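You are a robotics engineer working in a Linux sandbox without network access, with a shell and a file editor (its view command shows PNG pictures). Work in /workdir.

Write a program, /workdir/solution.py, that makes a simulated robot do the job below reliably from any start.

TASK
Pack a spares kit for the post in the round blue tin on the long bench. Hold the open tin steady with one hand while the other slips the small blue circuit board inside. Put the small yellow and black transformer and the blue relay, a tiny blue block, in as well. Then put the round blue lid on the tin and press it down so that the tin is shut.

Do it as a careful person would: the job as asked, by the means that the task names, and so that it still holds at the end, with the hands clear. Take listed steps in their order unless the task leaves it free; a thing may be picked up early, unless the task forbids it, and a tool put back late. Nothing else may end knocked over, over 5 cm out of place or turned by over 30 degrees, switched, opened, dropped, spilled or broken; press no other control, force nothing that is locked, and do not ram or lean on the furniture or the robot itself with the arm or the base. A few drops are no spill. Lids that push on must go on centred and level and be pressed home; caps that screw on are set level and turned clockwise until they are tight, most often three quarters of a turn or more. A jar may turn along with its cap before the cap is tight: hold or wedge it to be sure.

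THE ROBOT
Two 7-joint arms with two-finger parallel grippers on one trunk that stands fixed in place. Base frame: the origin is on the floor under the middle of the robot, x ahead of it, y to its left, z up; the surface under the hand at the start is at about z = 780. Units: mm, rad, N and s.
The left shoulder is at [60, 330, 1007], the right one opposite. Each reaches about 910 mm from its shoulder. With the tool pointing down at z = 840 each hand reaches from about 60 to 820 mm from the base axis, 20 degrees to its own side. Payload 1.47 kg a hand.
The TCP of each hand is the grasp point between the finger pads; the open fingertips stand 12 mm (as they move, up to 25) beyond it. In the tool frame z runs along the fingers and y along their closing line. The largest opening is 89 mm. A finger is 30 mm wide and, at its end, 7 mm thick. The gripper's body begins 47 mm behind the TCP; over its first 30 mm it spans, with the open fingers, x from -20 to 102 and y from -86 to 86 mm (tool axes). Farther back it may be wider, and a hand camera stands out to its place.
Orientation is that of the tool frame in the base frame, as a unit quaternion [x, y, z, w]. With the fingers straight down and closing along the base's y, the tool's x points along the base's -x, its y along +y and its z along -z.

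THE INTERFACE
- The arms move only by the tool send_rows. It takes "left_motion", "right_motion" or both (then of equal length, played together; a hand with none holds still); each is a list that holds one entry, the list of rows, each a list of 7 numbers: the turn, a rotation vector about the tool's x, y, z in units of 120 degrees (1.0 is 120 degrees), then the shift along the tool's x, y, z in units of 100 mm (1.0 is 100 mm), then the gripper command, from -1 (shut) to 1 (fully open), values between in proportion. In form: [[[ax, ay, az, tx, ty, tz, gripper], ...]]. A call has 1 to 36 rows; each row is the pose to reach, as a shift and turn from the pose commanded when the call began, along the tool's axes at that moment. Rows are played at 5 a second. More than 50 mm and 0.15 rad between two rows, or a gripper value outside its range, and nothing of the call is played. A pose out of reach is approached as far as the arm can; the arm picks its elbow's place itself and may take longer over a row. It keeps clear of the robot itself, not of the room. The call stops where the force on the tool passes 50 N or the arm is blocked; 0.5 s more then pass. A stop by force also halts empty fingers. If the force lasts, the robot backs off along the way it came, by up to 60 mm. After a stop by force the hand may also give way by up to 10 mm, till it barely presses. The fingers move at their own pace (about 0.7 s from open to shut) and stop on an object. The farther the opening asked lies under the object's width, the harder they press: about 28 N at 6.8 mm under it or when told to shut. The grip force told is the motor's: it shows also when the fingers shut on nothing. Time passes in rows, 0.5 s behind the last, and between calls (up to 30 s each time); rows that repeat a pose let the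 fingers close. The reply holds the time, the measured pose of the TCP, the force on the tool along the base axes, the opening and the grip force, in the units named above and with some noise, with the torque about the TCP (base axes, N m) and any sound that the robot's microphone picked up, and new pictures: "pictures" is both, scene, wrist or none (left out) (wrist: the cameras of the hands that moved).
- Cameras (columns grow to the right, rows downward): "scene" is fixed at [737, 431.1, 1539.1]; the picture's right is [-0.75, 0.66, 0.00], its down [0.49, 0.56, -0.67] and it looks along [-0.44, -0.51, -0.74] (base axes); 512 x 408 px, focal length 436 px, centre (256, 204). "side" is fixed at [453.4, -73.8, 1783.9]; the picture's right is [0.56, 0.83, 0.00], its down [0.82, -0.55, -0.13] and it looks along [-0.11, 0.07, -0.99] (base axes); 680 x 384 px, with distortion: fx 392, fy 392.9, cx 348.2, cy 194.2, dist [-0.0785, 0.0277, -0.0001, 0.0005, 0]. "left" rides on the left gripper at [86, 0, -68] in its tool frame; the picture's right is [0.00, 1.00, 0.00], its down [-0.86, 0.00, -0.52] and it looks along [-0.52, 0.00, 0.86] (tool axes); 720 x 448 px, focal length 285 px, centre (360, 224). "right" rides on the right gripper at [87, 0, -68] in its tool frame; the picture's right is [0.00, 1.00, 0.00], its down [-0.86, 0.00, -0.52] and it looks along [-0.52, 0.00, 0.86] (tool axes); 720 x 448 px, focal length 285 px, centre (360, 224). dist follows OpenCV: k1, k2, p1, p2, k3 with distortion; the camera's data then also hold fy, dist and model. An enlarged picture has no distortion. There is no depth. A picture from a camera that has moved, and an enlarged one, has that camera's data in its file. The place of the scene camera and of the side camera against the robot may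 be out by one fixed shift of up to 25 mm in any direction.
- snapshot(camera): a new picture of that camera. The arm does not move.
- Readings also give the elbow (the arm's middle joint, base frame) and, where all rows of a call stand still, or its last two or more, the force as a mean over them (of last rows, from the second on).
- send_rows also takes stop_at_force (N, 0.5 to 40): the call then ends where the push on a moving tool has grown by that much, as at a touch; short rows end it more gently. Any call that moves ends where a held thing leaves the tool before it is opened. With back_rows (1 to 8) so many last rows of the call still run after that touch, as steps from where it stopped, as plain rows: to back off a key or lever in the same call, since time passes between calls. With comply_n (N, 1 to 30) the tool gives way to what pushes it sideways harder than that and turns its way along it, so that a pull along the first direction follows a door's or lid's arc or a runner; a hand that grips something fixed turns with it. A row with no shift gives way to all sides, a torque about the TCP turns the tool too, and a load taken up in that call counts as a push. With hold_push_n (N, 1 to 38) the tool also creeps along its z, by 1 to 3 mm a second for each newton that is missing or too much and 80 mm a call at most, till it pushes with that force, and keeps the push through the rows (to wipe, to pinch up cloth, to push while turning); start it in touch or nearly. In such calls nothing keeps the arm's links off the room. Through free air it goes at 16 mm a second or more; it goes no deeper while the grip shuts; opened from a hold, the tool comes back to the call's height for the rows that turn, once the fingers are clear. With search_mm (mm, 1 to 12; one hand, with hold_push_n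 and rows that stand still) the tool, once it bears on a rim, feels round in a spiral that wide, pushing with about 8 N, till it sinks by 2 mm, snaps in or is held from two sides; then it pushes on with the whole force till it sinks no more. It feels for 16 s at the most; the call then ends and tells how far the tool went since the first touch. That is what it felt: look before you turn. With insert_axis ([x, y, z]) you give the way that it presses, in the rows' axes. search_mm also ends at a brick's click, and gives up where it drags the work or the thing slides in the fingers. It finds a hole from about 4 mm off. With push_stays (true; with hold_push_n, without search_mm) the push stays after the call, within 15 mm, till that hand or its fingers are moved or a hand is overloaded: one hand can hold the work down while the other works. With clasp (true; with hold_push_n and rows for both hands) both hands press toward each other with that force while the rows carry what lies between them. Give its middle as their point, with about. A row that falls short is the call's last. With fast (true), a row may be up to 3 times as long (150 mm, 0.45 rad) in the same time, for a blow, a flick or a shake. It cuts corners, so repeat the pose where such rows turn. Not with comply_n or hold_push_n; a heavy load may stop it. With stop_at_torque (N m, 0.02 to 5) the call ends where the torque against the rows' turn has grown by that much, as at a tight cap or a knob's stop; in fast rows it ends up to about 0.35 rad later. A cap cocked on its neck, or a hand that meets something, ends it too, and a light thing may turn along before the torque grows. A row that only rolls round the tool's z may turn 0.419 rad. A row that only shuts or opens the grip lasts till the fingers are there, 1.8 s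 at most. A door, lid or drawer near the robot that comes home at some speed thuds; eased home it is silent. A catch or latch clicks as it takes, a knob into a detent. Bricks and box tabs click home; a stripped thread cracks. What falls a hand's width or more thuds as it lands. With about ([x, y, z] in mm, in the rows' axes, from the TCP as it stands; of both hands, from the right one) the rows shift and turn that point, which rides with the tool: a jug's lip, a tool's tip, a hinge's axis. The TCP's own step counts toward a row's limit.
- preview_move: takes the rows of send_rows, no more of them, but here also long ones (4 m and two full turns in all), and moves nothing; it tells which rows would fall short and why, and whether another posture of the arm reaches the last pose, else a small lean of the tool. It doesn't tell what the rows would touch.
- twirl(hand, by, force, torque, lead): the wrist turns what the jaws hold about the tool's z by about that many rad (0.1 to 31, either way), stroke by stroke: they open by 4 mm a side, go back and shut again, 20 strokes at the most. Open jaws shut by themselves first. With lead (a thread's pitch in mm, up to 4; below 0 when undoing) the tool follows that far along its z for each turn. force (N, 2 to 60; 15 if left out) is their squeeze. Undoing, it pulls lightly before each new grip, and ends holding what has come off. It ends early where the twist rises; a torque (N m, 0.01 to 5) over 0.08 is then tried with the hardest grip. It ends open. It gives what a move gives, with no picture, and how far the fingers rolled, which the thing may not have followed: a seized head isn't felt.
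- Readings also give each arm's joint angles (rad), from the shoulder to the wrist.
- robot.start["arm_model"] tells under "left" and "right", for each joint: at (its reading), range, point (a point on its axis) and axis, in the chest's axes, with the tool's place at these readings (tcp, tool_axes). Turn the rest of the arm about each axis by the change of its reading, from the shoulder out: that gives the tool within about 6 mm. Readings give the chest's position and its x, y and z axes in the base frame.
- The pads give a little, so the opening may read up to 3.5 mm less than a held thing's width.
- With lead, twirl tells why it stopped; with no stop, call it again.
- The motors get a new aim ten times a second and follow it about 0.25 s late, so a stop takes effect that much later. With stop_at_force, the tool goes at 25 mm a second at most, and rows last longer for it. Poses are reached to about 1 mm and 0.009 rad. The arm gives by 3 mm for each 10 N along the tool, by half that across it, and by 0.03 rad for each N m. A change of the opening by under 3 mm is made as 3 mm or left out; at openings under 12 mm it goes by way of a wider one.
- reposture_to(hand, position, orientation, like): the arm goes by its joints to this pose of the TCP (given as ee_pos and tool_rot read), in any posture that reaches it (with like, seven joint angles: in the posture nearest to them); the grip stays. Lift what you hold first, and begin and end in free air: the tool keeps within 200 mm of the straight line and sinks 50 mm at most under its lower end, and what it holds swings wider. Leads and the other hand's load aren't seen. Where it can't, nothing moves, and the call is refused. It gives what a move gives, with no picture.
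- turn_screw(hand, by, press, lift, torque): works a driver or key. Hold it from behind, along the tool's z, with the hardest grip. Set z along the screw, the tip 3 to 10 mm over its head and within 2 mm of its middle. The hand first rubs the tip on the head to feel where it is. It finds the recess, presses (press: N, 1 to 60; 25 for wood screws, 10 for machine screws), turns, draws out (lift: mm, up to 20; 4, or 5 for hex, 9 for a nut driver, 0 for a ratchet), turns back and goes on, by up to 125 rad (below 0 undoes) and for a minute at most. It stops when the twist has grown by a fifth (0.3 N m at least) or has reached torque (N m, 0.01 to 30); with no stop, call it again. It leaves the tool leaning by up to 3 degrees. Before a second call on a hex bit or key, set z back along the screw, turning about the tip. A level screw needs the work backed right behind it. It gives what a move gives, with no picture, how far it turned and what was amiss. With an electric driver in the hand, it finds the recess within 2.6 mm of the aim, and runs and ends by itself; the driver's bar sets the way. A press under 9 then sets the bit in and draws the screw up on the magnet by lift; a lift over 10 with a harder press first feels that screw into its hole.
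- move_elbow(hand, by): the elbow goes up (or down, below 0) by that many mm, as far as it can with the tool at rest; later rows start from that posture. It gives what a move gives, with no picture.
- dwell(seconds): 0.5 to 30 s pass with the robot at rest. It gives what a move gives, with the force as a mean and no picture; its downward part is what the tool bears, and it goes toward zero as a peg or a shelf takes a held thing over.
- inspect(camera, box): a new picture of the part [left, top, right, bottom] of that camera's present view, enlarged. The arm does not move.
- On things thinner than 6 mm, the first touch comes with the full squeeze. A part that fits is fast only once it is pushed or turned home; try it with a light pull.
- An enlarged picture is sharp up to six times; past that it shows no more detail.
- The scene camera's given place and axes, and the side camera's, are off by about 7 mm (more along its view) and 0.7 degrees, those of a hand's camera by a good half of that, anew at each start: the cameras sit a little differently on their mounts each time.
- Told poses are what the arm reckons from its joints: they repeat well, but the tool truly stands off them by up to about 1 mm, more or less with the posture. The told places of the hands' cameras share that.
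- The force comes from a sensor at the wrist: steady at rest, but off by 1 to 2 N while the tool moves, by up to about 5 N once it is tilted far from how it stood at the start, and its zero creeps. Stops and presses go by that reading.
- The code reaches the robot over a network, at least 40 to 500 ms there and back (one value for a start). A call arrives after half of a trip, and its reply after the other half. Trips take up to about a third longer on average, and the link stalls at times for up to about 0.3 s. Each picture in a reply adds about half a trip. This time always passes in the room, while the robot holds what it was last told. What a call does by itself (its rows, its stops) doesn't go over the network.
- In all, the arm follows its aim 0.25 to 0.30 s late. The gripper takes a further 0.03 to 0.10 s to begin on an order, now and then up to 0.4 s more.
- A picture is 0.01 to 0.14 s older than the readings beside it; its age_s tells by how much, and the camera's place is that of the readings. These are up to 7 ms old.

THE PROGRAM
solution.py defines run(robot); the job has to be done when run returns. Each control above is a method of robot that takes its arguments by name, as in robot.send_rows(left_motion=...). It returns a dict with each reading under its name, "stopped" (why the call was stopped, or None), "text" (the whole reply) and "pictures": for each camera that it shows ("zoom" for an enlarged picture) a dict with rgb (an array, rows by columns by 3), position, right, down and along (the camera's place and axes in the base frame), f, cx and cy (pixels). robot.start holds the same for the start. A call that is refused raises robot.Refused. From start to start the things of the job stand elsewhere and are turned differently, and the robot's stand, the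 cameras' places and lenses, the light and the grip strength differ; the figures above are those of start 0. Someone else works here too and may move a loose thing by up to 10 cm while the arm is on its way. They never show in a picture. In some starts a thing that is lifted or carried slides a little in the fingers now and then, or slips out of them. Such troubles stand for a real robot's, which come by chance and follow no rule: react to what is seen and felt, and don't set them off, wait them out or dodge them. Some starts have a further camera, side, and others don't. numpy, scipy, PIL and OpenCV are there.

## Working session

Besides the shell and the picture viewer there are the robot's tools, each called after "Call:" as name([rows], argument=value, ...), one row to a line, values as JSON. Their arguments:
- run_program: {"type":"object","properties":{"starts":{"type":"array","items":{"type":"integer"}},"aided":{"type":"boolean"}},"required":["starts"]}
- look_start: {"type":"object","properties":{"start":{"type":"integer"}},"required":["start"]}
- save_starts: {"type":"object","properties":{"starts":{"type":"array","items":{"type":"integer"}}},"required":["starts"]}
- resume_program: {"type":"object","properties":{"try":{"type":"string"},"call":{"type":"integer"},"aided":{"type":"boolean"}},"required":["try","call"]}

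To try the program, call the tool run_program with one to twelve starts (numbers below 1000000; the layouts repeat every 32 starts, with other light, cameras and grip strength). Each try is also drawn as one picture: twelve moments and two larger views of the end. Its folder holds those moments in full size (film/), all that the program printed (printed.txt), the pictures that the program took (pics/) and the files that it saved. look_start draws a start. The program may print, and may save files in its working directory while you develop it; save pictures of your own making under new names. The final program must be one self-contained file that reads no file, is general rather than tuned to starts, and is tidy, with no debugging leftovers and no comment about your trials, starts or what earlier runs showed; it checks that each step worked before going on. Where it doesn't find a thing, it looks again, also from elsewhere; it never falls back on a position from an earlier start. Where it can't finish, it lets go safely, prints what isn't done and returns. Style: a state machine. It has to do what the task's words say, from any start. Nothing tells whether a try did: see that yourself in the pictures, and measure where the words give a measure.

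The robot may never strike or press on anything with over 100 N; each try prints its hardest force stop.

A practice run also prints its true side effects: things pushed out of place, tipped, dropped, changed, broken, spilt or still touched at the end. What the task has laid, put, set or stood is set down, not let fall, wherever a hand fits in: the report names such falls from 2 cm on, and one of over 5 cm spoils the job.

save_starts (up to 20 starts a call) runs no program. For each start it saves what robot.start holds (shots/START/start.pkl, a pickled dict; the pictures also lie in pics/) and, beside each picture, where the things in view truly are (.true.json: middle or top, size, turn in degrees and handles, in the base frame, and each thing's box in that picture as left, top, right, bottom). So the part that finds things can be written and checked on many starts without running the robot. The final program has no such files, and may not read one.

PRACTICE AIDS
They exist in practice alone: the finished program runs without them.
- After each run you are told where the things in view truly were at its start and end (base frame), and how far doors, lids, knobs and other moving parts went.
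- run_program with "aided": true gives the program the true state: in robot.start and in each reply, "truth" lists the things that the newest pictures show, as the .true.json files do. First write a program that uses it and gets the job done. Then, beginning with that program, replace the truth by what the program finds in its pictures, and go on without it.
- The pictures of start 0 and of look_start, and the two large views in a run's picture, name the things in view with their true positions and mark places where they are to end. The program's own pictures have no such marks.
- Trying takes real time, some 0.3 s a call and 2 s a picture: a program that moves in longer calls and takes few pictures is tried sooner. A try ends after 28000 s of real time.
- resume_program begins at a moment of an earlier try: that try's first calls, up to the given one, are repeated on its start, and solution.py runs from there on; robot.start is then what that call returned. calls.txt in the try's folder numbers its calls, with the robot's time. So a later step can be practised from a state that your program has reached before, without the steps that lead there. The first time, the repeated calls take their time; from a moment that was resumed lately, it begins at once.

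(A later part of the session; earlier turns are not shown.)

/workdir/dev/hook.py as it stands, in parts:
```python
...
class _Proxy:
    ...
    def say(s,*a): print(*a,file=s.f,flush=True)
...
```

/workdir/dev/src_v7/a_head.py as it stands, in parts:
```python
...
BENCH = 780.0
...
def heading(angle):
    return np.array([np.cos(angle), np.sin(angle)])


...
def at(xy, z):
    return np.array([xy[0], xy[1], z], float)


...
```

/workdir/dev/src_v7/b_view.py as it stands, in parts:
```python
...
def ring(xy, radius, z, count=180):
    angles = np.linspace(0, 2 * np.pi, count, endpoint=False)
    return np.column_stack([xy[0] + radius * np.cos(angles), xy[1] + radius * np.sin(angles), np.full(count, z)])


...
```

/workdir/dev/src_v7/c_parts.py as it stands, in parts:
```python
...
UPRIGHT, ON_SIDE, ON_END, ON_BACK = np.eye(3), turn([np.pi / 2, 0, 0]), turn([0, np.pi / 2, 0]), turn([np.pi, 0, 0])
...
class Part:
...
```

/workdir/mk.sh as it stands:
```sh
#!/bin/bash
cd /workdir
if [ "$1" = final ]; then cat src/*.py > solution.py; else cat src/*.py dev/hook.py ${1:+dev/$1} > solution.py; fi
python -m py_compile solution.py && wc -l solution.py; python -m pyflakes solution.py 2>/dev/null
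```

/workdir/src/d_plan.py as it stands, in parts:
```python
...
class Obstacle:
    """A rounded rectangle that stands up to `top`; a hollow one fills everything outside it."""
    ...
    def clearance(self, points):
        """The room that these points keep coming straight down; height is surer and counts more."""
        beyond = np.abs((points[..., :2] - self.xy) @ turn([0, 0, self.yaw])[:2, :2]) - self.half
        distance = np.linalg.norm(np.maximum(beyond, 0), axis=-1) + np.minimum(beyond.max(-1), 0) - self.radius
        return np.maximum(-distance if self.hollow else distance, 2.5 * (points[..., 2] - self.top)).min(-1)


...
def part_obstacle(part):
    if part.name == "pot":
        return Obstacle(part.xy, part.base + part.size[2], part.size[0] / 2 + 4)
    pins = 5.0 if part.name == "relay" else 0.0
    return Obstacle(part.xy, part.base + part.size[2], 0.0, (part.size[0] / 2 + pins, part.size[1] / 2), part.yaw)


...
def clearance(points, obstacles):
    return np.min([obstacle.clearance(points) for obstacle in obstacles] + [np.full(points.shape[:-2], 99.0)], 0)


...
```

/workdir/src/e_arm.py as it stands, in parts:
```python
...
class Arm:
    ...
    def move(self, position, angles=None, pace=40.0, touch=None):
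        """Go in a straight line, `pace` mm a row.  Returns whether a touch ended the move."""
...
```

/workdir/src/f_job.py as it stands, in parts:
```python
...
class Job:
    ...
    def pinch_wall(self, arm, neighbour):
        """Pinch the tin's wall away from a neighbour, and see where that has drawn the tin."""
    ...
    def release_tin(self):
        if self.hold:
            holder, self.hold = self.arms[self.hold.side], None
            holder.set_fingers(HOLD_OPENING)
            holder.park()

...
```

Call:
resume_program(try="041_start40011", call=122, aided=true)

```text
start 40011: the program ran to its end; ended at 407 s after 100 calls; force stops 0; side effects: none; picture: runs/043_start40011/film.png
truly, at the start (base frame, mm): timing board middle [604.0, -41.0, 786.0], turned -142.0 degrees; biscuit tin middle [377.0, -146.0, 822.0], turned -112.0 degrees; transformer middle [643.0, 93.0, 795.0], turned 90.0 degrees; relay middle [574.0, -165.0, 790.0], turned 124.0 degrees; yellow pot middle [400.0, -340.0, 830.0], turned 180.0 degrees; lid middle [400.0, 150.0, 797.0], turned 180.0 degrees
truly, at the end (base frame, mm): timing board middle [375.0, -144.0, 790.0], turned 69.0 degrees; biscuit tin middle [365.0, -172.0, 822.0], turned -112.0 degrees; transformer middle [348.0, -221.0, 799.0], turned -111.0 degrees; relay middle [415.0, -187.0, 794.0], turned 163.0 degrees; yellow pot middle [400.0, -340.0, 830.0], turned 180.0 degrees; lid middle [365.0, -173.0, 869.0], turned 180.0 degrees; power board middle [540.0, -630.0, 813.0], turned -87.0 degrees
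The kit is packed and the tin is shut.
```

```bash
cd /workdir && f=runs/043_start40011/dbg.txt; grep -A110 -m1 "== pick_lid" $f | grep -v truth | cut -c1-160
```

```text
== pick_lid lid
       PARKED left [-196.1   22.   223. ] [ 0.1  -0.9  -0.05  2.35 -0.04  1.69  0.07]
 35 297.5 send_ r n6 fNone p[ 361.  -203.6  969.7] a[22.7  0.2  0.1] F[-0.2 -0.2  0. ] g89.0   
 36 297.5 snaps r n0 fNone p[ 361.  -203.6  969.7] a[22.7  0.2  0.1] F[-0.2 -0.2  0. ] g89.0   
       find_tin [ 361.6 -201.3] s1.00
       find_tin [ 361.6 -201.3] s1.00
       find_part pot [ 399.3 -344.5] yaw20 m0.62 size[ 76.  76. 100.]
== slide_tin lid
       PARKED left [-196.1   22.   223. ] [ 0.1  -0.9  -0.05  2.35 -0.04  1.69  0.07]
 37 298.7 send_ r n1 fNone p[ 362.2 -201.   970. ] a[23.1 -0.  -0.1] F[-0.1 -0.2  0. ] g89.0   
 38 298.7 snaps r n0 fNone p[ 362.2 -201.   970. ] a[23.1 -0.  -0.1] F[-0.1 -0.2  0. ] g89.0   
       find_tin [ 361.6 -201.4] s0.99
       find_tin [ 361.6 -201.4] s0.99
       find_part pot [ 399.2 -345.4] yaw20 m0.61 size[ 76.  76. 100.]
       plan_hold right [ 270.5 -229.9  868. ] [-252.7    0.     0. ] op30.0 w5.0 sc20.9 room0.0 awkFalse
 39 302.4 send_ r n12 fNone p[ 269.9 -229.9  920.6] a[107.4  -0.1   0.2] F[ 0.4 -0.2  0.2] g29.4   
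 40 305.2 send_ r n11 f4.0 p[ 270.8 -229.4  868.1] a[107.2   0.2  -0. ] F[ 0.3 -0.1 -0.1] g29.4   
 41 306.9 send_ r n3 fNone p[ 270.9 -229.5  868.3] a[107.2   0.2  -0. ] F[ 0.8 -0.3  0.3] g6.4   
 42 308.1 dwell l n0 fNone p[ 269.8  329.9 1100.6] a[ 0.3 -0.   0. ] F[ 0.1  0.8 -0.1] g89.0   
 43 308.1 snaps r n0 fNone p[ 270.9 -229.5  868.3] a[107.2   0.2  -0. ] F[ 0.7 -0.2  0.3] g6.4   
       find_held_tin [ 361.6 -199.7]
       plan_shift [ 270.5 -199.9  868. ]
 44 310.6 send_ r n8 f12.0 p[ 270.1 -200.2  868.3] a[107.1   0.1  -0.1] F[ 0.8 -0.9  0. ] g6.4   
 45 312.1 send_ r n3 fNone p[ 270.1 -200.2  868.3] a[107.6   0.1  -0.1] F[ 0.2 -0.1 -0.1] g30.1   
 46 314.2 send_ r n3 fNone p[ 270.9 -199.9  919.2] a[107.6   0.1  -0.1] F[ 0.1  0.2 -0.2] g30.1   
 47 315.9 send_ r n5 fNone p[ 270.9 -199.6  999.9] a[107.6   0.1  -0.1] F[ 0.3 -0.2  0. ] g30.1   
 48 319.6 send_ r n15 fNone p[ 260.2 -480.6 1099.3] a[-0.2 -0.3 -0. ] F[-0.1 -0.4  0.5] g89.0   
 49 320.5 move_ r n0 fNone p[ 260.4 -480.4 1099.3] a[-0.1 -0.3 -0.1] F[0.  0.  0.2] g89.0 ('ELBOW', array([-0.3, -0.8, -0.2]), [-104.0, -286.1, 1251.1])  
       PARKED right [-164.    43.9  244.1] [-0.32 -0.78 -0.19  2.29 -0.14  1.63 -0.46]
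 50 323.8 send_ r n9 fNone p[ 361.9 -199.6  972.3] a[23.5  0.   0.2] F[0.2 0.1 0. ] g89.0   
 51 323.8 snaps r n0 fNone p[ 361.9 -199.6  972.3] a[23.5  0.   0.2] F[0.2 0.1 0. ] g89.0   
       find_tin [ 359.9 -172. ] s0.97
       find_tin [ 359.9 -172. ] s0.97
       find_part pot [ 399.4 -342.1] yaw6 m0.80 size[ 76.  76. 100.]
== pick_lid lid
 52 326.1 send_ r n2 fNone p[ 362.  -198.9 1000.6] a[23.7  0.   0.2] F[ 0.2 -0.2  0.1] g89.0   
 53 328.4 send_ r n8 fNone p[ 259.6 -479.6 1100.4] a[-0.2  0.3  0. ] F[0.4 0.6 0.2] g89.0   
 54 329.4 move_ r n0 fNone p[ 259.1 -479.5 1100.3] a[-0.2  0.2 -0.2] F[ 0.3 -0.1  0.1] g89.0 ('ELBOW', array([-0.3, -0.8, -0.2]), [-108.0, -286.1, 1248.9])  
       PARKED right [-168.    43.9  241.9] [-0.31 -0.8  -0.19  2.29 -0.14  1.63 -0.45]
 55 333.6 send_ l n14 fNone p[ 357.3 -171.8  970.7] a[-59.3   0.1   0.1] F[-0.3  0.5 -0.2] g89.0   
 56 335.3 send_ l n1 fNone p[ 359.7 -171.7  969.6] a[-59.3   0.1   0.1] F[0.1 0.2 0.2] g89.0   
 57 335.3 snaps l n0 fNone p[ 359.7 -171.7  969.6] a[-59.3   0.1   0.1] F[0.1 0.2 0.2] g89.0   
       find_tin [ 361.3 -172.2] s0.93
       find_tin [ 361.3 -172.2] s0.93
 58 338.1 send_ l n9 fNone p[396.  150.9 939.7] a[-59.   -0.1   0.1] F[0.  0.2 0.3] g89.0   
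 59 338.1 snaps l n0 fNone p[396.  150.9 939.7] a[-59.   -0.1   0.1] F[0.  0.2 0.3] g89.0   
       find_lid [401.1 151. ]
 60 339.8 send_ l n1 fNone p[400.7 150.3 919.7] a[-59.   -0.1   0.1] F[0.  0.4 0. ] g49.9   
 61 344.3 send_ l n19 f4.0 p[401.  150.9 826.9] a[-59.   -0.1   0.1] F[0.4 0.5 0.2] g49.9   
 62 346.0 send_ l n3 fNone p[400.5 151.2 826.7] a[-59.   -0.1   0.1] F[-0.5  0.6  0. ] g21.1   
== fit_lid lid
 63 348.1 send_ l n7 fNone p[401.  151.5 952. ] a[-59.   -0.1   0.1] F[-0.3  0.6 -1.2] g21.1   
 64 351.1 send_ l n11 fNone p[ 360.7 -172.3  951.4] a[-59.   -0.1   0.1] F[-0.4  0.3 -1. ] g21.1   
 65 351.1 snaps l n0 fNone p[ 360.7 -172.3  951.4] a[-59.   -0.1   0.1] F[-0.4  0.3 -1. ] g21.1   
       lid_in_hand [-0.2 -0.8 44.8] [ 0.014 -0.005 -1.   ]
 66 353.0 send_ l n5 f4.0 p[ 349.5 -178.9  933.8] a[-59.1   0.6   6. ] F[ 0.1  0.1 -1.3] g21.1   
 67 355.3 send_ l n8 f4.0 p[ 349.6 -178.3  913.8] a[-59.1   1.    6.1] F[-0.1 -0.1 -1.4] g21.1   
 68 357.3 send_ l n6 f10.0 p[ 359.7 -172.7  915.1] a[-59.1   0.9   6.2] F[-1.1 -0.5 -0.7] g21.1   
 69 359.6 send_ l n8 f10.0 p[ 363.4 -170.2  902.1] a[-59.1   0.8   0.6] F[ 0.1  0.3 -1.1] g21.1   
 70 361.5 send_ l n13 f4.0 p[ 363.3 -170.8  898.8] a[-59.1   0.7   0.4] F[0.  0.2 0.5] g21.1   stopped in row 6 (left hand): the force on the tool changed by as
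 71 363.2 send_ l n3 fNone p[ 363.3 -170.7  898.9] a[-59.1   0.7   0.4] F[0.  0.6 0. ] g44.8  snap 
== press_lid lid
 72 364.3 send_ l n2 fNone p[ 363.5 -170.8  919.9] a[-59.1   0.7   0.4] F[ 0.   0.2 -0.3] g44.8   
 73 365.1 send_ l n1 fNone p[ 364.  -170.7  923.8] a[-58.6  -0.    0. ] F[ 0.2  0.3 -0.2] g44.8   
 74 366.4 move_ l n0 fNone p[ 364.9 -170.5  924.7] a[-58.5   0.1   0.1] F[0.2 0.4 0. ] g44.8 ('ELBOW', array([0.8, 0.4, 0.2]), [164.9, 197.0, 1251.9])  
 75 368.2 send_ l n3 fNone p[ 364.6 -170.6  924.3] a[-58.6  -0.1   0.1] F[-0.1  0.3  0. ] g0.0   
 76 369.4 dwell l n0 fNone p[ 364.6 -170.6  924.3] a[-58.6  -0.1   0.1] F[0.2 0.4 0.1] g0.0   
 77 370.5 send_ l n2 f4.0 p[ 363.8 -170.5  916.1] a[-59.1  -0.1   0.1] F[-0.2  0.7 -0.4] g0.0   
 78 372.8 send_ l n13 f3.0 p[ 363.6 -170.4  910.4] a[-59.1  -0.1   0.1] F[0.2 0.5 0.5] g0.0   stopped in row 8 (left hand): the force on the tool changed by as 
 79 374.0 dwell l n0 fNone p[ 363.6 -170.4  910.4] a[-59.1  -0.1   0.1] F[0.  0.6 0.2] g0.0   
 80 375.0 send_ l n2 fNone p[ 363.6 -170.5  910.4] a[-59.1   0.1   0.1] F[-1.3  2.5  4.8] g0.0   
 81 376.2 dwell l n0 fNone p[ 363.6 -170.5  910.3] a[-59.1   0.1   0.1] F[-1.5  3.3  6.2] g0.0   
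 82 377.3 send_ l n2 fNone p[ 363.8 -170.8  910.3] a[-59.1   0.2   0.1] F[-2.1  4.3  9.1] g0.0   
 83 378.4 dwell l n0 fNone p[ 363.8 -170.9  910.3] a[-59.1   0.2   0.1] F[-2.1  3.9  8.9] g0.0   
 84 379.3 send_ l n1 fNone p[ 364.2 -171.3  910.4] a[-59.1   0.3   0.2] F[-2.7  5.2 11.8] g0.0   
 85 380.4 dwell l n0 fNone p[ 364.2 -171.3  910.4] a[-59.1   0.3   0.2] F[-2.5  4.9 11.8] g0.0   
 86 381.3 send_ l n1 fNone p[ 364.2 -171.3  910.4] a[-59.1   0.4   0.1] F[-2.4  3.8 12.7] g0.0   
 87 382.4 dwell l n0 fNone p[ 364.3 -171.4  910.4] a[-59.1   0.3  -0.1] F[-2.2  3.7 12.8] g0.0   
 88 383.3 send_ l n1 fNone p[ 364.3 -171.4  910.4] a[-59.1   0.3  -0.1] F[-2.9  4.6 13.9] g0.0   
 89 384.5 dwell l n0 fNone p[ 364.4 -171.4  910.4] a[-59.1   0.3  -0.1] F[-2.8  4.6 13.9] g0.0   
 90 386.8 send_ l n8 fNone p[ 364.2 -170.5  915.4] a[-59.1   0.1  -0.1] F[-0.2  0.2 -0.2] g0.0   
== check_lid lid
 91 387.6 send_ l n1 fNone p[ 364.2 -170.5  920. ] a[-59.1  -0.1  -0.1] F[-0.1  0.4 -0.6] g0.0   
 92 389.3 send_ l n5 fNone p[ 364.3 -170.4  999.9] a[-59.1   0.1  -0.1] F[ 0.1  0.2 -0.4] g0.0   
 93 393.4 send_ l n13 fNone p[ 269.9  329.2 1099.8] a[-0.  -0.3 -0.1] F[-0.1  0.2 -0.2] g89.0   
 94 394.6 move_ l n0 fNone p[ 270.   329.1 1099.4] a[-0.  -0.3 -0.1] F[0.3 0.2 0.1] g89.0 ('ELBOW', array([ 0.1, -0.9, -0.1]), [-135.0, 355.9, 1229.9])  
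       PARKED left [-195.    25.9  222.9] [ 0.12 -0.9  -0.06  2.35 -0.04  1.69  0.07]
 95 398.2 send_ r n14 fNone p[ 360.7 -140.1 1069.8] a[96.6 -0.3  0. ] F[ 0.3 -0.2  0. ] g89.0   
 96 398.2 snaps r n0 fNone p[ 360.7 -140.1 1069.8] a[96.6 -0.3  0. ] F[ 0.3 -0.2  0. ] g89.0   
 97 402.9 send_ r n19 fNone p[ 386.5 -190.2 1070.7] a[-41.3  -0.2   0.2] F[ 0.4 -0.2  0.1] g89.0   
 98 402.9 snaps r n0 fNone p[ 386.5 -190.2 1070.7] a[-41.3  -0.2   0.2] F[ 0.4 -0.2  0.1] g89.0   
       find_tilted_lid [ 363.8 -172.3  854.7] [-0.006 -0.002  1.   ] 0.79
== finish lid
       PARKED left [-195.    25.9  222.9] [ 0.12 -0.9  -0.06  2.35 -0.04  1.69  0.07]
 99 405.8 send_ r n8 fNone p[ 260.  -480.1 1099.7] a[ 0.1  0.1 -0. ] F[ 0.4  0.2 -0.1] g89.0   
100 406.8 move_ r n0 fNone p[ 260.  -480.3 1099.5] a[ 0.1  0.1 -0. ] F[ 0.3 -0.1  0.2] g89.0 ('ELBOW', array([-0.2, -0.8, -0.2]), [-113.0, -302.8, 1247.0])  
       PARKED right [-173.    27.2  240. ] [-0.23 -0.8  -0.25  2.29 -0.17  1.64 -0.41]
```

```bash
cd /workdir && cat > dev/k7.py <<'EOF'

def EXTRA(job,p):
    rng=np.random.default_rng(); job.lid_misses=int(rng.integers(1,3)); f=job.plan_part; done=[]
    p.say('       LID_MISSES',job.lid_misses)
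    def shove():
        if done: return f()
        done.append(1)
        T=p.T; tin=np.array(T['biscuit tin']['centre'][:2]); obs=[]
        for n,k in (('timing board','board'),('transformer','transformer'),('relay','relay')):
            if n in T: obs.append(part_obstacle(Part(k,np.array(T[n]['centre'][:2]),np.radians(T[n]['yaw']),BENCH,UPRIGHT)))
        if 'yellow pot' in T: obs.append(Obstacle(np.array(T['yellow pot']['centre'][:2]),880,38))
        obs.append(Obstacle(np.array(T['lid']['centre'][:2]),800,101))
        opts=[]
        for a in np.radians(np.arange(-100,101,5)):
            d=0; gap=rng.uniform(2,10)
            while d<100 and clearance(ring(tin+(d+2)*heading(a),98,770),obs)>gap: d+=2
            if 30<d<100: opts.append((a,d))
        a,d=opts[rng.integers(len(opts))] if opts else (rng.uniform(-1.5,1.5),100)
        old=job.tin.copy(); arm=job.arms['right' if a>0 else 'left']
        job.pinch_wall(arm,'board'); arm.move(job.hold.position+at(d*heading(a),0),pace=5.0,touch=12.0); job.release_tin()
        p.say('       SHOVED',np.degrees(a).round(),d); print('shoved',np.degrees(a).round(),d,'misses',job.lid_misses)
        job.tin=old
        return f()
    shove.__name__='plan_part'; job.plan_part=shove
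EOF
./mk.sh k7.py
```

```text
1706 solution.py
```

Call:
run_program(starts=[192,193,194,195,196,197,198,199,200,201,202,203], aided=true)

```text
start 192: the program ran to its end; ended at 297 s after 166 calls; force stops 0; side effects: none; picture: runs/044_start192/film.png
truly, at the start (base frame, mm): timing board middle [650.0, 22.0, 786.0], turned 148.0 degrees; biscuit tin middle [357.0, -101.0, 822.0], turned 85.0 degrees; transformer middle [542.0, 3.0, 795.0], turned -137.0 degrees; relay middle [531.0, -249.0, 790.0], turned -113.0 degrees; yellow pot middle [400.0, -340.0, 830.0], turned 180.0 degrees; lid middle [400.0, 150.0, 797.0], turned 180.0 degrees
truly, at the end (base frame, mm): timing board middle [426.0, -35.0, 790.0], turned -98.0 degrees; biscuit tin middle [421.0, -66.0, 822.0], turned 90.0 degrees; transformer middle [409.0, -115.0, 799.0], turned -104.0 degrees; relay middle [367.0, -63.0, 794.0], turned 177.0 degrees; yellow pot middle [400.0, -340.0, 830.0], turned 180.0 degrees; power board middle [540.0, -630.0, 813.0], turned -87.0 degrees
shoved 30.0 80 misses 2
The kit is packed and the tin is shut.

start 193: the program ran to its end; ended at 390 s after 178 calls; force stops 0; side effects: none; picture: runs/044_start193/film.png
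truly, at the start (base frame, mm): timing board middle [617.0, 31.0, 786.0], turned 169.0 degrees; biscuit tin middle [335.0, -46.0, 822.0], turned 106.0 degrees; transformer middle [640.0, 122.0, 795.0], turned 173.0 degrees; relay middle [539.0, -128.0, 790.0], turned 33.0 degrees; yellow pot middle [400.0, -240.0, 830.0], turned 180.0 degrees; lid middle [400.0, 250.0, 797.0], turned 180.0 degrees
truly, at the end (base frame, mm): timing board middle [410.0, -29.0, 790.0], turned -107.0 degrees; biscuit tin middle [402.0, -49.0, 822.0], turned 99.0 degrees; transformer middle [348.0, -33.0, 799.0], turned 162.0 degrees; relay middle [390.0, -96.0, 794.0], turned -18.0 degrees; yellow pot middle [400.0, -240.0, 830.0], turned 180.0 degrees; power board middle [540.0, -530.0, 813.0], turned -87.0 degrees; timing board middle [430.0, -710.0, 806.0], turned -85.0 degrees
shoved -55.0 66 misses 1
hold_tin (board): the tin's wall is not between the fingers
The kit is packed and the tin is shut.

start 194: the program ran to its end; ended at 399 s after 209 calls; force stops 0; side effects: none; picture: runs/044_start194/film.png
truly, at the start (base frame, mm): timing board middle [623.0, -138.0, 786.0], turned 19.0 degrees; biscuit tin middle [413.0, -146.0, 822.0], turned 5.0 degrees; transformer middle [644.0, 76.0, 795.0], turned -68.0 degrees; relay middle [588.0, -28.0, 790.0], turned -41.0 degrees; yellow pot middle [400.0, -340.0, 830.0], turned 180.0 degrees; lid middle [400.0, 150.0, 797.0], turned 180.0 degrees
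truly, at the end (base frame, mm): timing board middle [409.0, -203.0, 790.0], turned -94.0 degrees; biscuit tin middle [411.0, -172.0, 822.0], turned -1.0 degrees; transformer middle [413.0, -122.0, 799.0], turned -93.0 degrees; relay middle [362.0, -171.0, 794.0], turned -2.0 degrees; yellow pot middle [404.0, -334.0, 830.0], turned 180.0 degrees; lid middle [411.0, -172.0, 869.0], turned -180.0 degrees; power board middle [540.0, -630.0, 813.0], turned -87.0 degrees
shoved -95.0 54 misses 1
pick_part (board): a finger met something on the way down
The kit is packed and the tin is shut.

start 195: the program ran to its end; ended at 339 s after 186 calls; force stops 0; side effects: none; picture: runs/044_start195/film.png
truly, at the start (base frame, mm): timing board middle [539.0, -86.0, 786.0], turned -28.0 degrees; biscuit tin middle [302.0, -85.0, 822.0], turned 114.0 degrees; transformer middle [517.0, 124.0, 795.0], turned 93.0 degrees; relay middle [596.0, -188.0, 790.0], turned 107.0 degrees; lid middle [350.0, 200.0, 797.0], turned 180.0 degrees; yellow pot middle [350.0, -290.0, 830.0], turned 180.0 degrees
truly, at the end (base frame, mm): timing board middle [391.0, -90.0, 790.0], turned 75.0 degrees; biscuit tin middle [386.0, -117.0, 822.0], turned 110.0 degrees; transformer middle [372.0, -166.0, 799.0], turned -104.0 degrees; relay middle [333.0, -101.0, 794.0], turned 163.0 degrees; yellow pot middle [350.0, -290.0, 830.0], turned 180.0 degrees; power board middle [490.0, -580.0, 813.0], turned -87.0 degrees; timing board middle [380.0, -760.0, 806.0], turned -85.0 degrees; lid middle [386.0, -117.0, 869.0], turned -180.0 degrees
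calibrate (left camera): the views of the tin disagree
shoved 35.0 78 misses 2
The kit is packed and the tin is shut.

start 196: the program ran to its end; ended at 409 s after 216 calls; force stops 0; side effects: none; picture: runs/044_start196/film.png
truly, at the start (base frame, mm): timing board middle [522.0, -58.0, 786.0], turned -56.0 degrees; biscuit tin middle [333.0, -97.0, 822.0], turned 3.0 degrees; transformer middle [617.0, -37.0, 795.0], turned 106.0 degrees; relay middle [596.0, -163.0, 790.0], turned 149.0 degrees; lid middle [400.0, 150.0, 797.0], turned 180.0 degrees; yellow pot middle [400.0, -340.0, 830.0], turned 180.0 degrees
truly, at the end (base frame, mm): timing board middle [420.0, -158.0, 790.0], turned 42.0 degrees; biscuit tin middle [397.0, -175.0, 822.0], turned -2.0 degrees; transformer middle [360.0, -212.0, 799.0], turned -138.0 degrees; relay middle [365.0, -132.0, 794.0], turned 129.0 degrees; yellow pot middle [400.0, -340.0, 830.0], turned 180.0 degrees; lid middle [398.0, -175.0, 869.0], turned 180.0 degrees; power board middle [540.0, -630.0, 813.0], turned -87.0 degrees
calibrate (left camera): the views of the tin disagree
shoved -60.0 34 misses 1
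The kit is packed and the tin is shut.

start 197: the program ran to its end; ended at 425 s after 241 calls; force stops 0; side effects: none; picture: runs/044_start197/film.png
truly, at the start (base frame, mm): timing board middle [635.0, 102.0, 786.0], turned 168.0 degrees; biscuit tin middle [350.0, -111.0, 822.0], turned 112.0 degrees; transformer middle [542.0, 64.0, 795.0], turned 70.0 degrees; relay middle [530.0, -196.0, 790.0], turned -79.0 degrees; lid middle [400.0, 200.0, 797.0], turned 180.0 degrees; yellow pot middle [400.0, -290.0, 830.0], turned 180.0 degrees
truly, at the end (base frame, mm): timing board middle [426.0, -105.0, 790.0], turned -136.0 degrees; biscuit tin middle [404.0, -120.0, 822.0], turned 115.0 degrees; transformer middle [369.0, -164.0, 799.0], turned 46.0 degrees; relay middle [351.0, -105.0, 794.0], turned -114.0 degrees; yellow pot middle [400.0, -290.0, 830.0], turned 180.0 degrees; power board middle [540.0, -580.0, 813.0], turned -87.0 degrees; timing board middle [430.0, -760.0, 806.0], turned -85.0 degrees
shoved -35.0 70 misses 2
place_part (board): it slipped out of the fingers
The kit is packed and the tin is shut.

start 198: the program ran to its end; ended at 366 s after 194 calls; force stops 0; side effects: none; picture: runs/044_start198/film.png
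truly, at the start (base frame, mm): timing board middle [560.0, -98.0, 786.0], turned 148.0 degrees; biscuit tin middle [339.0, -166.0, 822.0], turned 9.0 degrees; transformer middle [636.0, 28.0, 795.0], turned 73.0 degrees; relay middle [481.0, -182.0, 790.0], turned 120.0 degrees; lid middle [400.0, 150.0, 797.0], turned 180.0 degrees; yellow pot middle [400.0, -340.0, 830.0], turned 180.0 degrees
truly, at the end (base frame, mm): timing board middle [356.0, -158.0, 790.0], turned -123.0 degrees; biscuit tin middle [345.0, -183.0, 822.0], turned 10.0 degrees; transformer middle [322.0, -228.0, 799.0], turned 62.0 degrees; relay middle [389.0, -218.0, 794.0], turned -128.0 degrees; yellow pot middle [400.0, -340.0, 830.0], turned 180.0 degrees; lid middle [346.0, -184.0, 869.0], turned 180.0 degrees; power board middle [540.0, -630.0, 813.0], turned -87.0 degrees
shoved -90.0 44 misses 1
place_part (board): it slipped out of the fingers
The kit is packed and the tin is shut.

start 199: the program ran to its end; ended at 306 s after 173 calls; force stops 0; side effects: none; picture: runs/044_start199/film.png
truly, at the start (base frame, mm): timing board middle [625.0, -47.0, 786.0], turned -174.0 degrees; biscuit tin middle [403.0, -30.0, 822.0], turned -141.0 degrees; transformer middle [686.0, 96.0, 795.0], turned -2.0 degrees; relay middle [648.0, 18.0, 790.0], turned -30.0 degrees; yellow pot middle [450.0, -240.0, 830.0], turned -180.0 degrees; lid middle [450.0, 250.0, 797.0], turned -180.0 degrees
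truly, at the end (base frame, mm): timing board middle [474.0, -63.0, 790.0], turned 97.0 degrees; biscuit tin middle [475.0, -32.0, 822.0], turned -137.0 degrees; transformer middle [467.0, 16.0, 799.0], turned 99.0 degrees; relay middle [526.0, -24.0, 794.0], turned 9.0 degrees; yellow pot middle [450.0, -240.0, 830.0], turned -180.0 degrees; timing board middle [480.0, -710.0, 806.0], turned -85.0 degrees; power board middle [590.0, -530.0, 813.0], turned -87.0 degrees
shoved 0.0 62 misses 2
The kit is packed and the tin is shut.

start 200: the program ran to its end; ended at 422 s after 232 calls; force stops 0; side effects: none; picture: runs/044_start200/film.png
truly, at the start (base frame, mm): timing board middle [668.0, 33.0, 786.0], turned 120.0 degrees; biscuit tin middle [481.0, -78.0, 822.0], turned 4.0 degrees; transformer middle [559.0, 92.0, 795.0], turned -141.0 degrees; relay middle [682.0, -137.0, 790.0], turned -47.0 degrees; yellow pot middle [450.0, -240.0, 830.0], turned -180.0 degrees; lid middle [450.0, 250.0, 797.0], turned -180.0 degrees
truly, at the end (base frame, mm): timing board middle [588.0, -83.0, 790.0], turned -112.0 degrees; biscuit tin middle [573.0, -110.0, 822.0], turned 9.0 degrees; transformer middle [548.0, -159.0, 799.0], turned -117.0 degrees; relay middle [527.0, -96.0, 794.0], turned -23.0 degrees; yellow pot middle [450.0, -240.0, 830.0], turned -180.0 degrees; power board middle [590.0, -530.0, 813.0], turned -87.0 degrees
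shoved -40.0 72 misses 2
pick_part (board): a finger met something on the way down
The kit is packed and the tin is shut.

start 201: the program ran to its end; ended at 367 s after 184 calls; force stops 0; side effects: biscuit tin was pushed out of place; picture: runs/044_start201/film.png
truly, at the start (base frame, mm): timing board middle [622.0, 91.0, 786.0], turned 46.0 degrees; biscuit tin middle [353.0, -37.0, 822.0], turned 10.0 degrees; transformer middle [642.0, -115.0, 795.0], turned 53.0 degrees; relay middle [578.0, -202.0, 790.0], turned 139.0 degrees; yellow pot middle [400.0, -240.0, 830.0], turned 180.0 degrees; lid middle [400.0, 250.0, 797.0], turned 180.0 degrees
truly, at the end (base frame, mm): timing board middle [443.0, -37.0, 790.0], turned 54.0 degrees; biscuit tin middle [425.0, -58.0, 822.0], turned 17.0 degrees; transformer middle [393.0, -102.0, 799.0], turned 49.0 degrees; relay middle [379.0, -34.0, 794.0], turned 148.0 degrees; yellow pot middle [400.0, -240.0, 830.0], turned 180.0 degrees; power board middle [540.0, -530.0, 813.0], turned -87.0 degrees; timing board middle [430.0, -710.0, 806.0], turned -85.0 degrees
plan_part (board): the tin's wall is not between the fingers
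The kit is packed and the tin is shut.

start 202: the program ran to its end; ended at 476 s after 252 calls; force stops 0; side effects: none; picture: runs/044_start202/film.png
truly, at the start (base frame, mm): timing board middle [548.0, 128.0, 786.0], turned -87.0 degrees; biscuit tin middle [420.0, -113.0, 822.0], turned -85.0 degrees; transformer middle [638.0, 114.0, 795.0], turned 134.0 degrees; relay middle [554.0, -236.0, 790.0], turned 63.0 degrees; yellow pot middle [400.0, -290.0, 830.0], turned 180.0 degrees; lid middle [400.0, 200.0, 797.0], turned 180.0 degrees
truly, at the end (base frame, mm): timing board middle [481.0, -113.0, 790.0], turned 85.0 degrees; biscuit tin middle [481.0, -142.0, 822.0], turned -85.0 degrees; transformer middle [475.0, -192.0, 799.0], turned -96.0 degrees; relay middle [536.0, -144.0, 794.0], turned -3.0 degrees; yellow pot middle [400.0, -290.0, 830.0], turned 180.0 degrees; power board middle [540.0, -580.0, 813.0], turned -87.0 degrees
shoved -40.0 66 misses 2
place_part (transformer): it slipped out of the fingers
place_part (transformer): it slipped out of the fingers
The kit is packed and the tin is shut.

start 203: the program ran to its end; ended at 346 s after 185 calls; force stops 0; side effects: none; picture: runs/044_start203/film.png
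truly, at the start (base frame, mm): timing board middle [604.0, -41.0, 786.0], turned -142.0 degrees; biscuit tin middle [377.0, -146.0, 822.0], turned -111.0 degrees; transformer middle [643.0, 93.0, 795.0], turned 90.0 degrees; relay middle [574.0, -165.0, 790.0], turned 124.0 degrees; lid middle [400.0, 150.0, 797.0], turned -180.0 degrees; yellow pot middle [400.0, -340.0, 830.0], turned -180.0 degrees
truly, at the end (base frame, mm): timing board middle [417.0, -33.0, 790.0], turned -88.0 degrees; biscuit tin middle [416.0, -68.0, 822.0], turned -114.0 degrees; transformer middle [418.0, -116.0, 799.0], turned -89.0 degrees; relay middle [370.0, -91.0, 794.0], turned -153.0 degrees; yellow pot middle [400.0, -340.0, 830.0], turned -180.0 degrees; power board middle [540.0, -630.0, 813.0], turned -87.0 degrees
shoved 25.0 92 misses 2
hold_tin (board): the tin's wall is not between the fingers
The kit is packed and the tin is shut.
```

```bash
cd /workdir && f=runs/044_start201/dbg.txt; grep -n -E "==|SETBACK" $f | head -30; awk '/== plan_part/{c++} c>=1' $f | head -120 | sed -E "s/.*\('biscuit', (\[[^]]*\]), ([-0-9.]+).*/      TIN \1 \2/" | grep -v find_part | cut -c1-170
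```

```text
2:== start None
17:== choose None
18:== calibrate None
52:== choose left camera
53:== calibrate left camera
87:== choose right camera
102:== recover board
118:== choose board
119:== plan_part board
126:== hold_tin board
144:== pick_part board
159:== place_part board
180:== check_part board
187:== choose board
188:== plan_part transformer
191:== pick_part transformer
207:== place_part transformer
221:== check_part transformer
228:== choose transformer
229:== plan_part relay
232:== pick_part relay
245:== place_part relay
261:== check_part relay
269:== choose relay
270:== pick_lid lid
280:== slide_tin lid
311:== pick_lid lid
325:== fit_lid lid
337:== press_lid lid
352:== check_lid lid
== plan_part board
       plan_grasp left [623.3  89.1 800.8] [44.  0.  0.] op80.0 w60.0 sc15.4 room98.6 awkFalse
       plan_hold right [ 454.4 -183.2  868. ] [21.7  0.   0. ] op30.0 w5.0 sc30.9 room0.0 awkFalse
       plan_grasp left [623.3  89.1 800.8] [44.  0.  0.] op80.0 w60.0 sc15.4 room98.6 awkFalse
       plan_grasp right [618.2  84.3 800.8] [44.  0.  0.] op80.0 w60.0 sc15.2 room97.5 awkFalse
       plan_hold left [393.1  -2.6 868. ] [195.7   0.    0. ] op30.0 w5.0 sc31.5 room0.0 awkFalse
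       plan_grasp right [618.2  84.3 800.8] [44.  0.  0.] op80.0 w60.0 sc15.2 room97.5 awkFalse
== hold_tin board
 49 100.5 send_ l n20 fNone p[ 299.1  293.5 1103.4] a[-35.6   0.2  -0.2] F[-0.3 -0.1 -0.1] g88.5   
 50 102.3 send_ l n5 fNone p[ 269.4  329.6 1099.8] a[ 0.1 -0.2 -0.1] F[-0.1  0.   0. ] g88.5   
 51 106.1 send_ r n11 fNone p[418.4 -94.8 969.8] a[33.2  0.2 -0.1] F[ 0.  -0.2 -0.2] g88.9   
 52 106.1 snaps r n0 fNone p[418.4 -94.8 969.8] a[33.2  0.2 -0.1] F[ 0.  -0.2 -0.2] g88.9   
      TIN [417.0, -92.0, 822.0] 10.0
       find_tin [416.1 -91.5] s0.98
       find_tin [416.1 -91.5] s0.98
       plan_hold right [ 357.3 -166.8  868. ] [-38.   0.   0.] op30.0 w5.0 sc30.9 room0.0 awkFalse
 53 110.3 send_ r n10 fNone p[ 357.1 -166.6  920.5] a[-37.7   0.2   0.1] F[ 0.1 -0.1 -0.1] g29.6   
 54 113.3 send_ r n11 f4.0 p[ 357.3 -166.9  868.1] a[-37.7   0.2   0.1] F[0.2 0.  0. ] g29.6   
 55 115.0 send_ r n3 fNone p[ 357.3 -167.   868. ] a[-37.7   0.2   0.1] F[ 0.2 -0.4 -0.2] g2.7   
 56 116.3 dwell l n0 fNone p[ 269.5  329.6 1100. ] a[-0.  -0.2 -0.1] F[ 0.1 -0.2  0.1] g88.5   
 57 116.3 snaps r n0 fNone p[ 357.3 -167.   868. ] a[-37.7   0.2   0.1] F[-0.3 -0.5  0. ] g2.7   
      TIN [411.0, -89.0, 822.0] 14.0
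       find_held_tin [411.7 -88.5]
== pick_part board
 58 120.6 send_ l n12 fNone p[623.8  89.8 920.7] a[43.8  0.1 -0. ] F[0. 0. 0.] g88.5   
 59 122.0 move_ l n0 fNone p[623.9  89.7 920.7] a[43.8  0.1 -0. ] F[-0.4 -0.2  0. ] g88.5 ('ELBOW', array([0.1, 0.6, 0.5]), [256.0, 296.2, 1229.0])  
 60 122.0 snaps l n0 fNone p[623.9  89.7 920.7] a[43.8  0.1 -0. ] F[-0.4 -0.2  0. ] g88.5   
      TIN [411.0, -89.0, 822.0] 14.0
       plan_grasp left [623.7  89.6 800.8] [46.5  0.   0. ] op80.0 w60.0 sc15.4 room98.7 awkFalse
 61 125.1 send_ l n1 fNone p[623.   88.5 919.6] a[46.5  0.1 -0. ] F[ 0.1 -0.2 -0.1] g79.6   
 62 129.8 send_ l n20 f4.0 p[623.3  88.3 822.5] a[46.5  0.1 -0. ] F[-0.3  0.1 -0.3] g79.6   
 63 131.5 send_ l n4 f4.0 p[622.9  89.2 802.8] a[46.7  0.1 -0. ] F[-0.1 -0.1 -0.4] g79.6   
 64 134.2 send_ l n13 f3.0 p[623.5  89.  796. ] a[46.7  0.1 -0. ] F[ 0.  -0.3  0.5] g79.6   stopped in row 10 (left hand): the force on the tool changed by as much as was
 65 135.5 send_ l n3 fNone p[623.4  89.1 800.5] a[46.5  0.1 -0. ] F[-0.2  0.  -0.5] g79.6   
 66 135.5 snaps l n0 fNone p[623.4  89.1 800.5] a[46.5  0.1 -0. ] F[-0.2  0.  -0.5] g79.6   
      TIN [411.0, -89.0, 822.0] 14.0
 67 137.7 send_ l n3 fNone p[623.7  88.7 801.4] a[46.5  0.1 -0. ] F[ 0.  -0.7  2.4] g60.1   
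== place_part board
 68 139.9 send_ l n7 fNone p[623.7  89.5 925.8] a[46.5  0.1 -0. ] F[ 0.1 -0.1 -0.6] g60.1   
 69 141.2 dwell l n0 fNone p[623.9  89.8 925.6] a[46.5  0.1 -0. ] F[ 0.  -0.2 -0.5] g60.1   
 70 141.2 snaps r n0 fNone p[ 357.3 -166.9  868. ] a[-37.7   0.3   0.1] F[0.2 0.  0. ] g2.7   
      TIN [411.0, -89.0, 822.0] 14.0
       find_held_tin [412.  -88.6]
       plan_setting [430.  -67.2 804.8] [0.874 0.    0.   ]
       plan_approach [554.4  33.4 925.8] [0.874 0.    0.   ]
 71 144.8 send_ l n3 fNone p[554.7  34.5 926. ] a[50.3 -0.1  0. ] F[ 0.   0.1 -0.7] g60.1   
 72 146.8 send_ l n6 fNone p[429.9 -66.7 926.4] a[50.3 -0.1  0. ] F[ 0.   0.  -0.8] g60.1   
 73 151.5 send_ l n20 f4.0 p[429.7 -67.2 828.1] a[50.2 -0.1  0. ] F[-0.3 -0.1 -0.9] g60.1   
 74 152.9 send_ l n3 f4.0 p[430.3 -67.5 813.5] a[49.7 -0.1  0. ] F[-0.1  0.1 -0.7] g60.1   
 75 155.3 send_ l n13 f3.0 p[430.4 -67.1 805.5] a[49.7 -0.1  0. ] F[ 0.   0.  -0.2] g60.1   stopped in row 8 (left hand): the force on the tool changed by as much as was 
 76 156.9 send_ l n3 fNone p[430.5 -67.1 805.5] a[49.7 -0.1  0. ] F[ 0.   0.2 -0.4] g68.6   
 77 159.1 send_ l n7 fNone p[429.8 -67.2 930.3] a[49.7 -0.1  0. ] F[ 0.  -0.2 -0.2] g68.6   
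 78 160.7 send_ l n4 fNone p[554.5  34.  926.4] a[50.1 -0.3 -0. ] F[ 0.1  0.1 -0.2] g68.6   
 79 162.3 send_ r n3 fNone p[ 357.2 -167.1  868. ] a[-37.7   0.3   0.1] F[ 0.1  0.1 -0.1] g30.0   
 80 163.7 send_ r n3 fNone p[ 356.7 -166.6  920.3] a[-37.7   0.3   0.1] F[ 0.3  0.1 -0.3] g30.0   
 81 165.3 send_ r n4 fNone p[ 356.9 -166.7 1000.5] a[-37.8   0.3   0.2] F[-0.3  0.1  0. ] g30.0   
 82 167.8 send_ r n9 fNone p[ 259.9 -480.9 1098.9] a[0.  0.1 0. ] F[0.3 0.  0. ] g88.5   
 83 169.2 move_ r n0 fNone p[ 260.3 -480.  1099.8] a[0.  0.1 0. ] F[ 0.2  0.  -0.2] g88.5 ('ELBOW', array([-0.4, -0.8, -0.2]), [-99.0, -273.9, 1252.0])  
== check_part board
 84 172.8 send_ l n14 fNone p[412.1 -89.  969.9] a[-49.5   0.2   0.2] F[-0.2  0.1 -0.3] g88.9   
 85 174.2 move_ l n0 fNone p[412.2 -89.2 970. ] a[-49.8   0.2   0.2] F[ 0.   0.2 -0.3] g88.9 ('ELBOW', array([0.3, 0.3, 0.6]), [172.0, 259.1, 1273.0])  
 86 174.2 snaps l n0 fNone p[412.2 -89.2 970. ] a[-49.8   0.2   0.2] F[ 0.   0.2 -0.3] g88.9   
      TIN [411.0, -90.0, 822.0] 14.0
       find_tin [412.3 -90.6] s0.99
== choose board
== plan_part transformer
       plan_grasp left [ 647.6 -119.9  815.2] [320.5  12.    0. ] op62.0 w42.0 sc4.9 room56.8 awkTrue
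       plan_grasp right [ 650.4 -113.2  816.4] [50.5  0.   0. ] op54.0 w34.0 sc15.7 room79.6 awkFalse
== pick_part transformer
 87 175.9 send_ l n2 fNone p[412.2 -89.2 999.4] a[-49.9   0.2   0.2] F[ 0.1  0.  -0.6] g88.9   
 88 179.3 send_ l n12 fNone p[ 269.   330.1 1100.2] a[-0.  -0.3 -0.2] F[ 0.  -0.1 -0.4] g88.9   
 89 183.2 send_ r n15 fNone p[ 649.3 -112.6  918.3] a[50.8 -0.3  0.1] F[ 0.  -0.2 -0.3] g88.5   
 90 183.2 snaps r n0 fNone p[ 649.3 -112.6  918.3] a[50.8 -0.3  0.1] F[ 0.  -0.2 -0.3] g88.5   
      TIN [411.0, -90.0, 822.0] 14.0
       plan_grasp right [ 644.9 -110.   816.4] [52.  0.  0.] op54.0 w34.0 sc15.7 room73.2 awkFalse
 91 185.5 send_ r n1 fNone p[ 644.8 -109.8  920. ] a[51.7 -0.2 -0.1] F[0.3 0.  0.1] g53.4   
 92 190.3 send_ r n20 f4.0 p[ 644.5 -110.2  821.4] a[52.2 -0.3 -0. ] F[ 0.3 -0.1  0.1] g53.4   
 93 191.4 send_ r n1 f4.0 p[ 644.7 -110.2  816. ] a[52.2  0.3  0. ] F[ 0.2  0.  -0.1] g53.4   
 94 191.4 snaps r n0 fNone p[ 644.7 -110.2  816. ] a[52.2  0.3  0. ] F[ 0.2  0.  -0.1] g53.4   
      TIN [411.0, -90.0, 822.0] 14.0
 95 193.4 send_ r n3 fNone p[ 644.7 -110.1  816.2] a[52.2  0.4 -0. ] F[0.2 0.3 0.2] g33.9   
== place_part transformer
 96 195.6 send_ r n7 fNone p[ 644.6 -109.8  941.5] a[52.2  0.3  0.1] F[ 0.2  0.1 -0.9] g33.9   
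 97 198.0 send_ r n8 fNone p[411.3 -90.5 969.5] a[34.3 -0.  -0.1] F[ 0.1 -0.1 -0.7] g33.9   
 98 198.0 snaps r n0 fNone p[411.3 -90.5 969.5] a[34.3 -0.  -0.1] F[ 0.1 -0.1 -0.7] g33.9   
      TIN [411.0, -90.0, 822.0] 14.0
       find_tin [410.5 -89.1] s0.73
       plan_setting [ 379.1 -120.   820.4] [0.777 0.    0.   ]
 99 200.0 send_ r n2 fNone p[ 379.2 -119.3  941. ] a[44.4  0.1 -0.1] F[-0.1  0.  -1.4] g33.9   
100 204.8 send_ r n20 f4.0 p[ 378.8 -119.3  842.5] a[44.3 -0.  -0.1] F[ 0.3  0.  -0.7] g33.9   
101 206.2 send_ r n3 f4.0 p[ 379.  -119.8  828.5] a[44.4 -0.  -0.1] F[ 0.4  0.1 -0.8] g33.9   
102 209.1 send_ r n13 f3.0 p[ 379.4 -119.1  819.9] a[44.4  0.1 -0.1] F[ 0.3 -0.1  0.1] g33.9   stopped in row 10 (right hand): the force on the tool changed by as much as
103 210.7 send_ r n3 fNone p[ 379.4 -119.1  819.9] a[44.4  0.1 -0.1] F[ 0.3 -0.3 -0.1] g43.3   
104 212.7 send_ r n6 fNone p[ 379.5 -120.1  930.4] a[44.3  0.1 -0.1] F[ 0.3  0.1 -0.2] g43.3   
== check_part transformer
105 213.9 send_ r n2 fNone p[410.6 -89.7 969.5] a[34.8 -0.   0.4] F[ 0.5  0.1 -0.2] g88.9   
106 213.9 snaps r n0 fNone p[410.6 -89.7 969.5] a[34.8 -0.   0.4] F[ 0.5  0.1 -0.2] g88.9   
      TIN [411.0, -90.0, 822.0] 14.0
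       find_tin [410.7 -88.9] s1.00
== choose transformer
== plan_part relay
       plan_grasp left [ 575.2 -198.2  812.4] [317.  12.   0.] op36.0 w16.0 sc8.9 room29.7 awkTrue
       plan_grasp right [ 579.  -201.7  813. ] [317.   0.   0.] op36.0 w16.0 sc15.5 room65.0 awkFalse
== pick_part relay
107 217.9 send_ r n11 fNone p[ 579.5 -202.8  919.2] a[-42.9  -0.3  -0.2] F[ 0.1  0.2 -0.2] g88.9   
108 217.9 snaps r n0 fNone p[ 579.5 -202.8  919.2] a[-42.9  -0.3  -0.2] F[ 0.1  0.2 -0.2] g88.9   
      TIN [411.0, -90.0, 822.0] 14.0
       plan_grasp right [ 579.1 -201.7  813. ] [320.   0.   0.] op36.0 w16.0 sc15.5 room65.0 awkFalse
```

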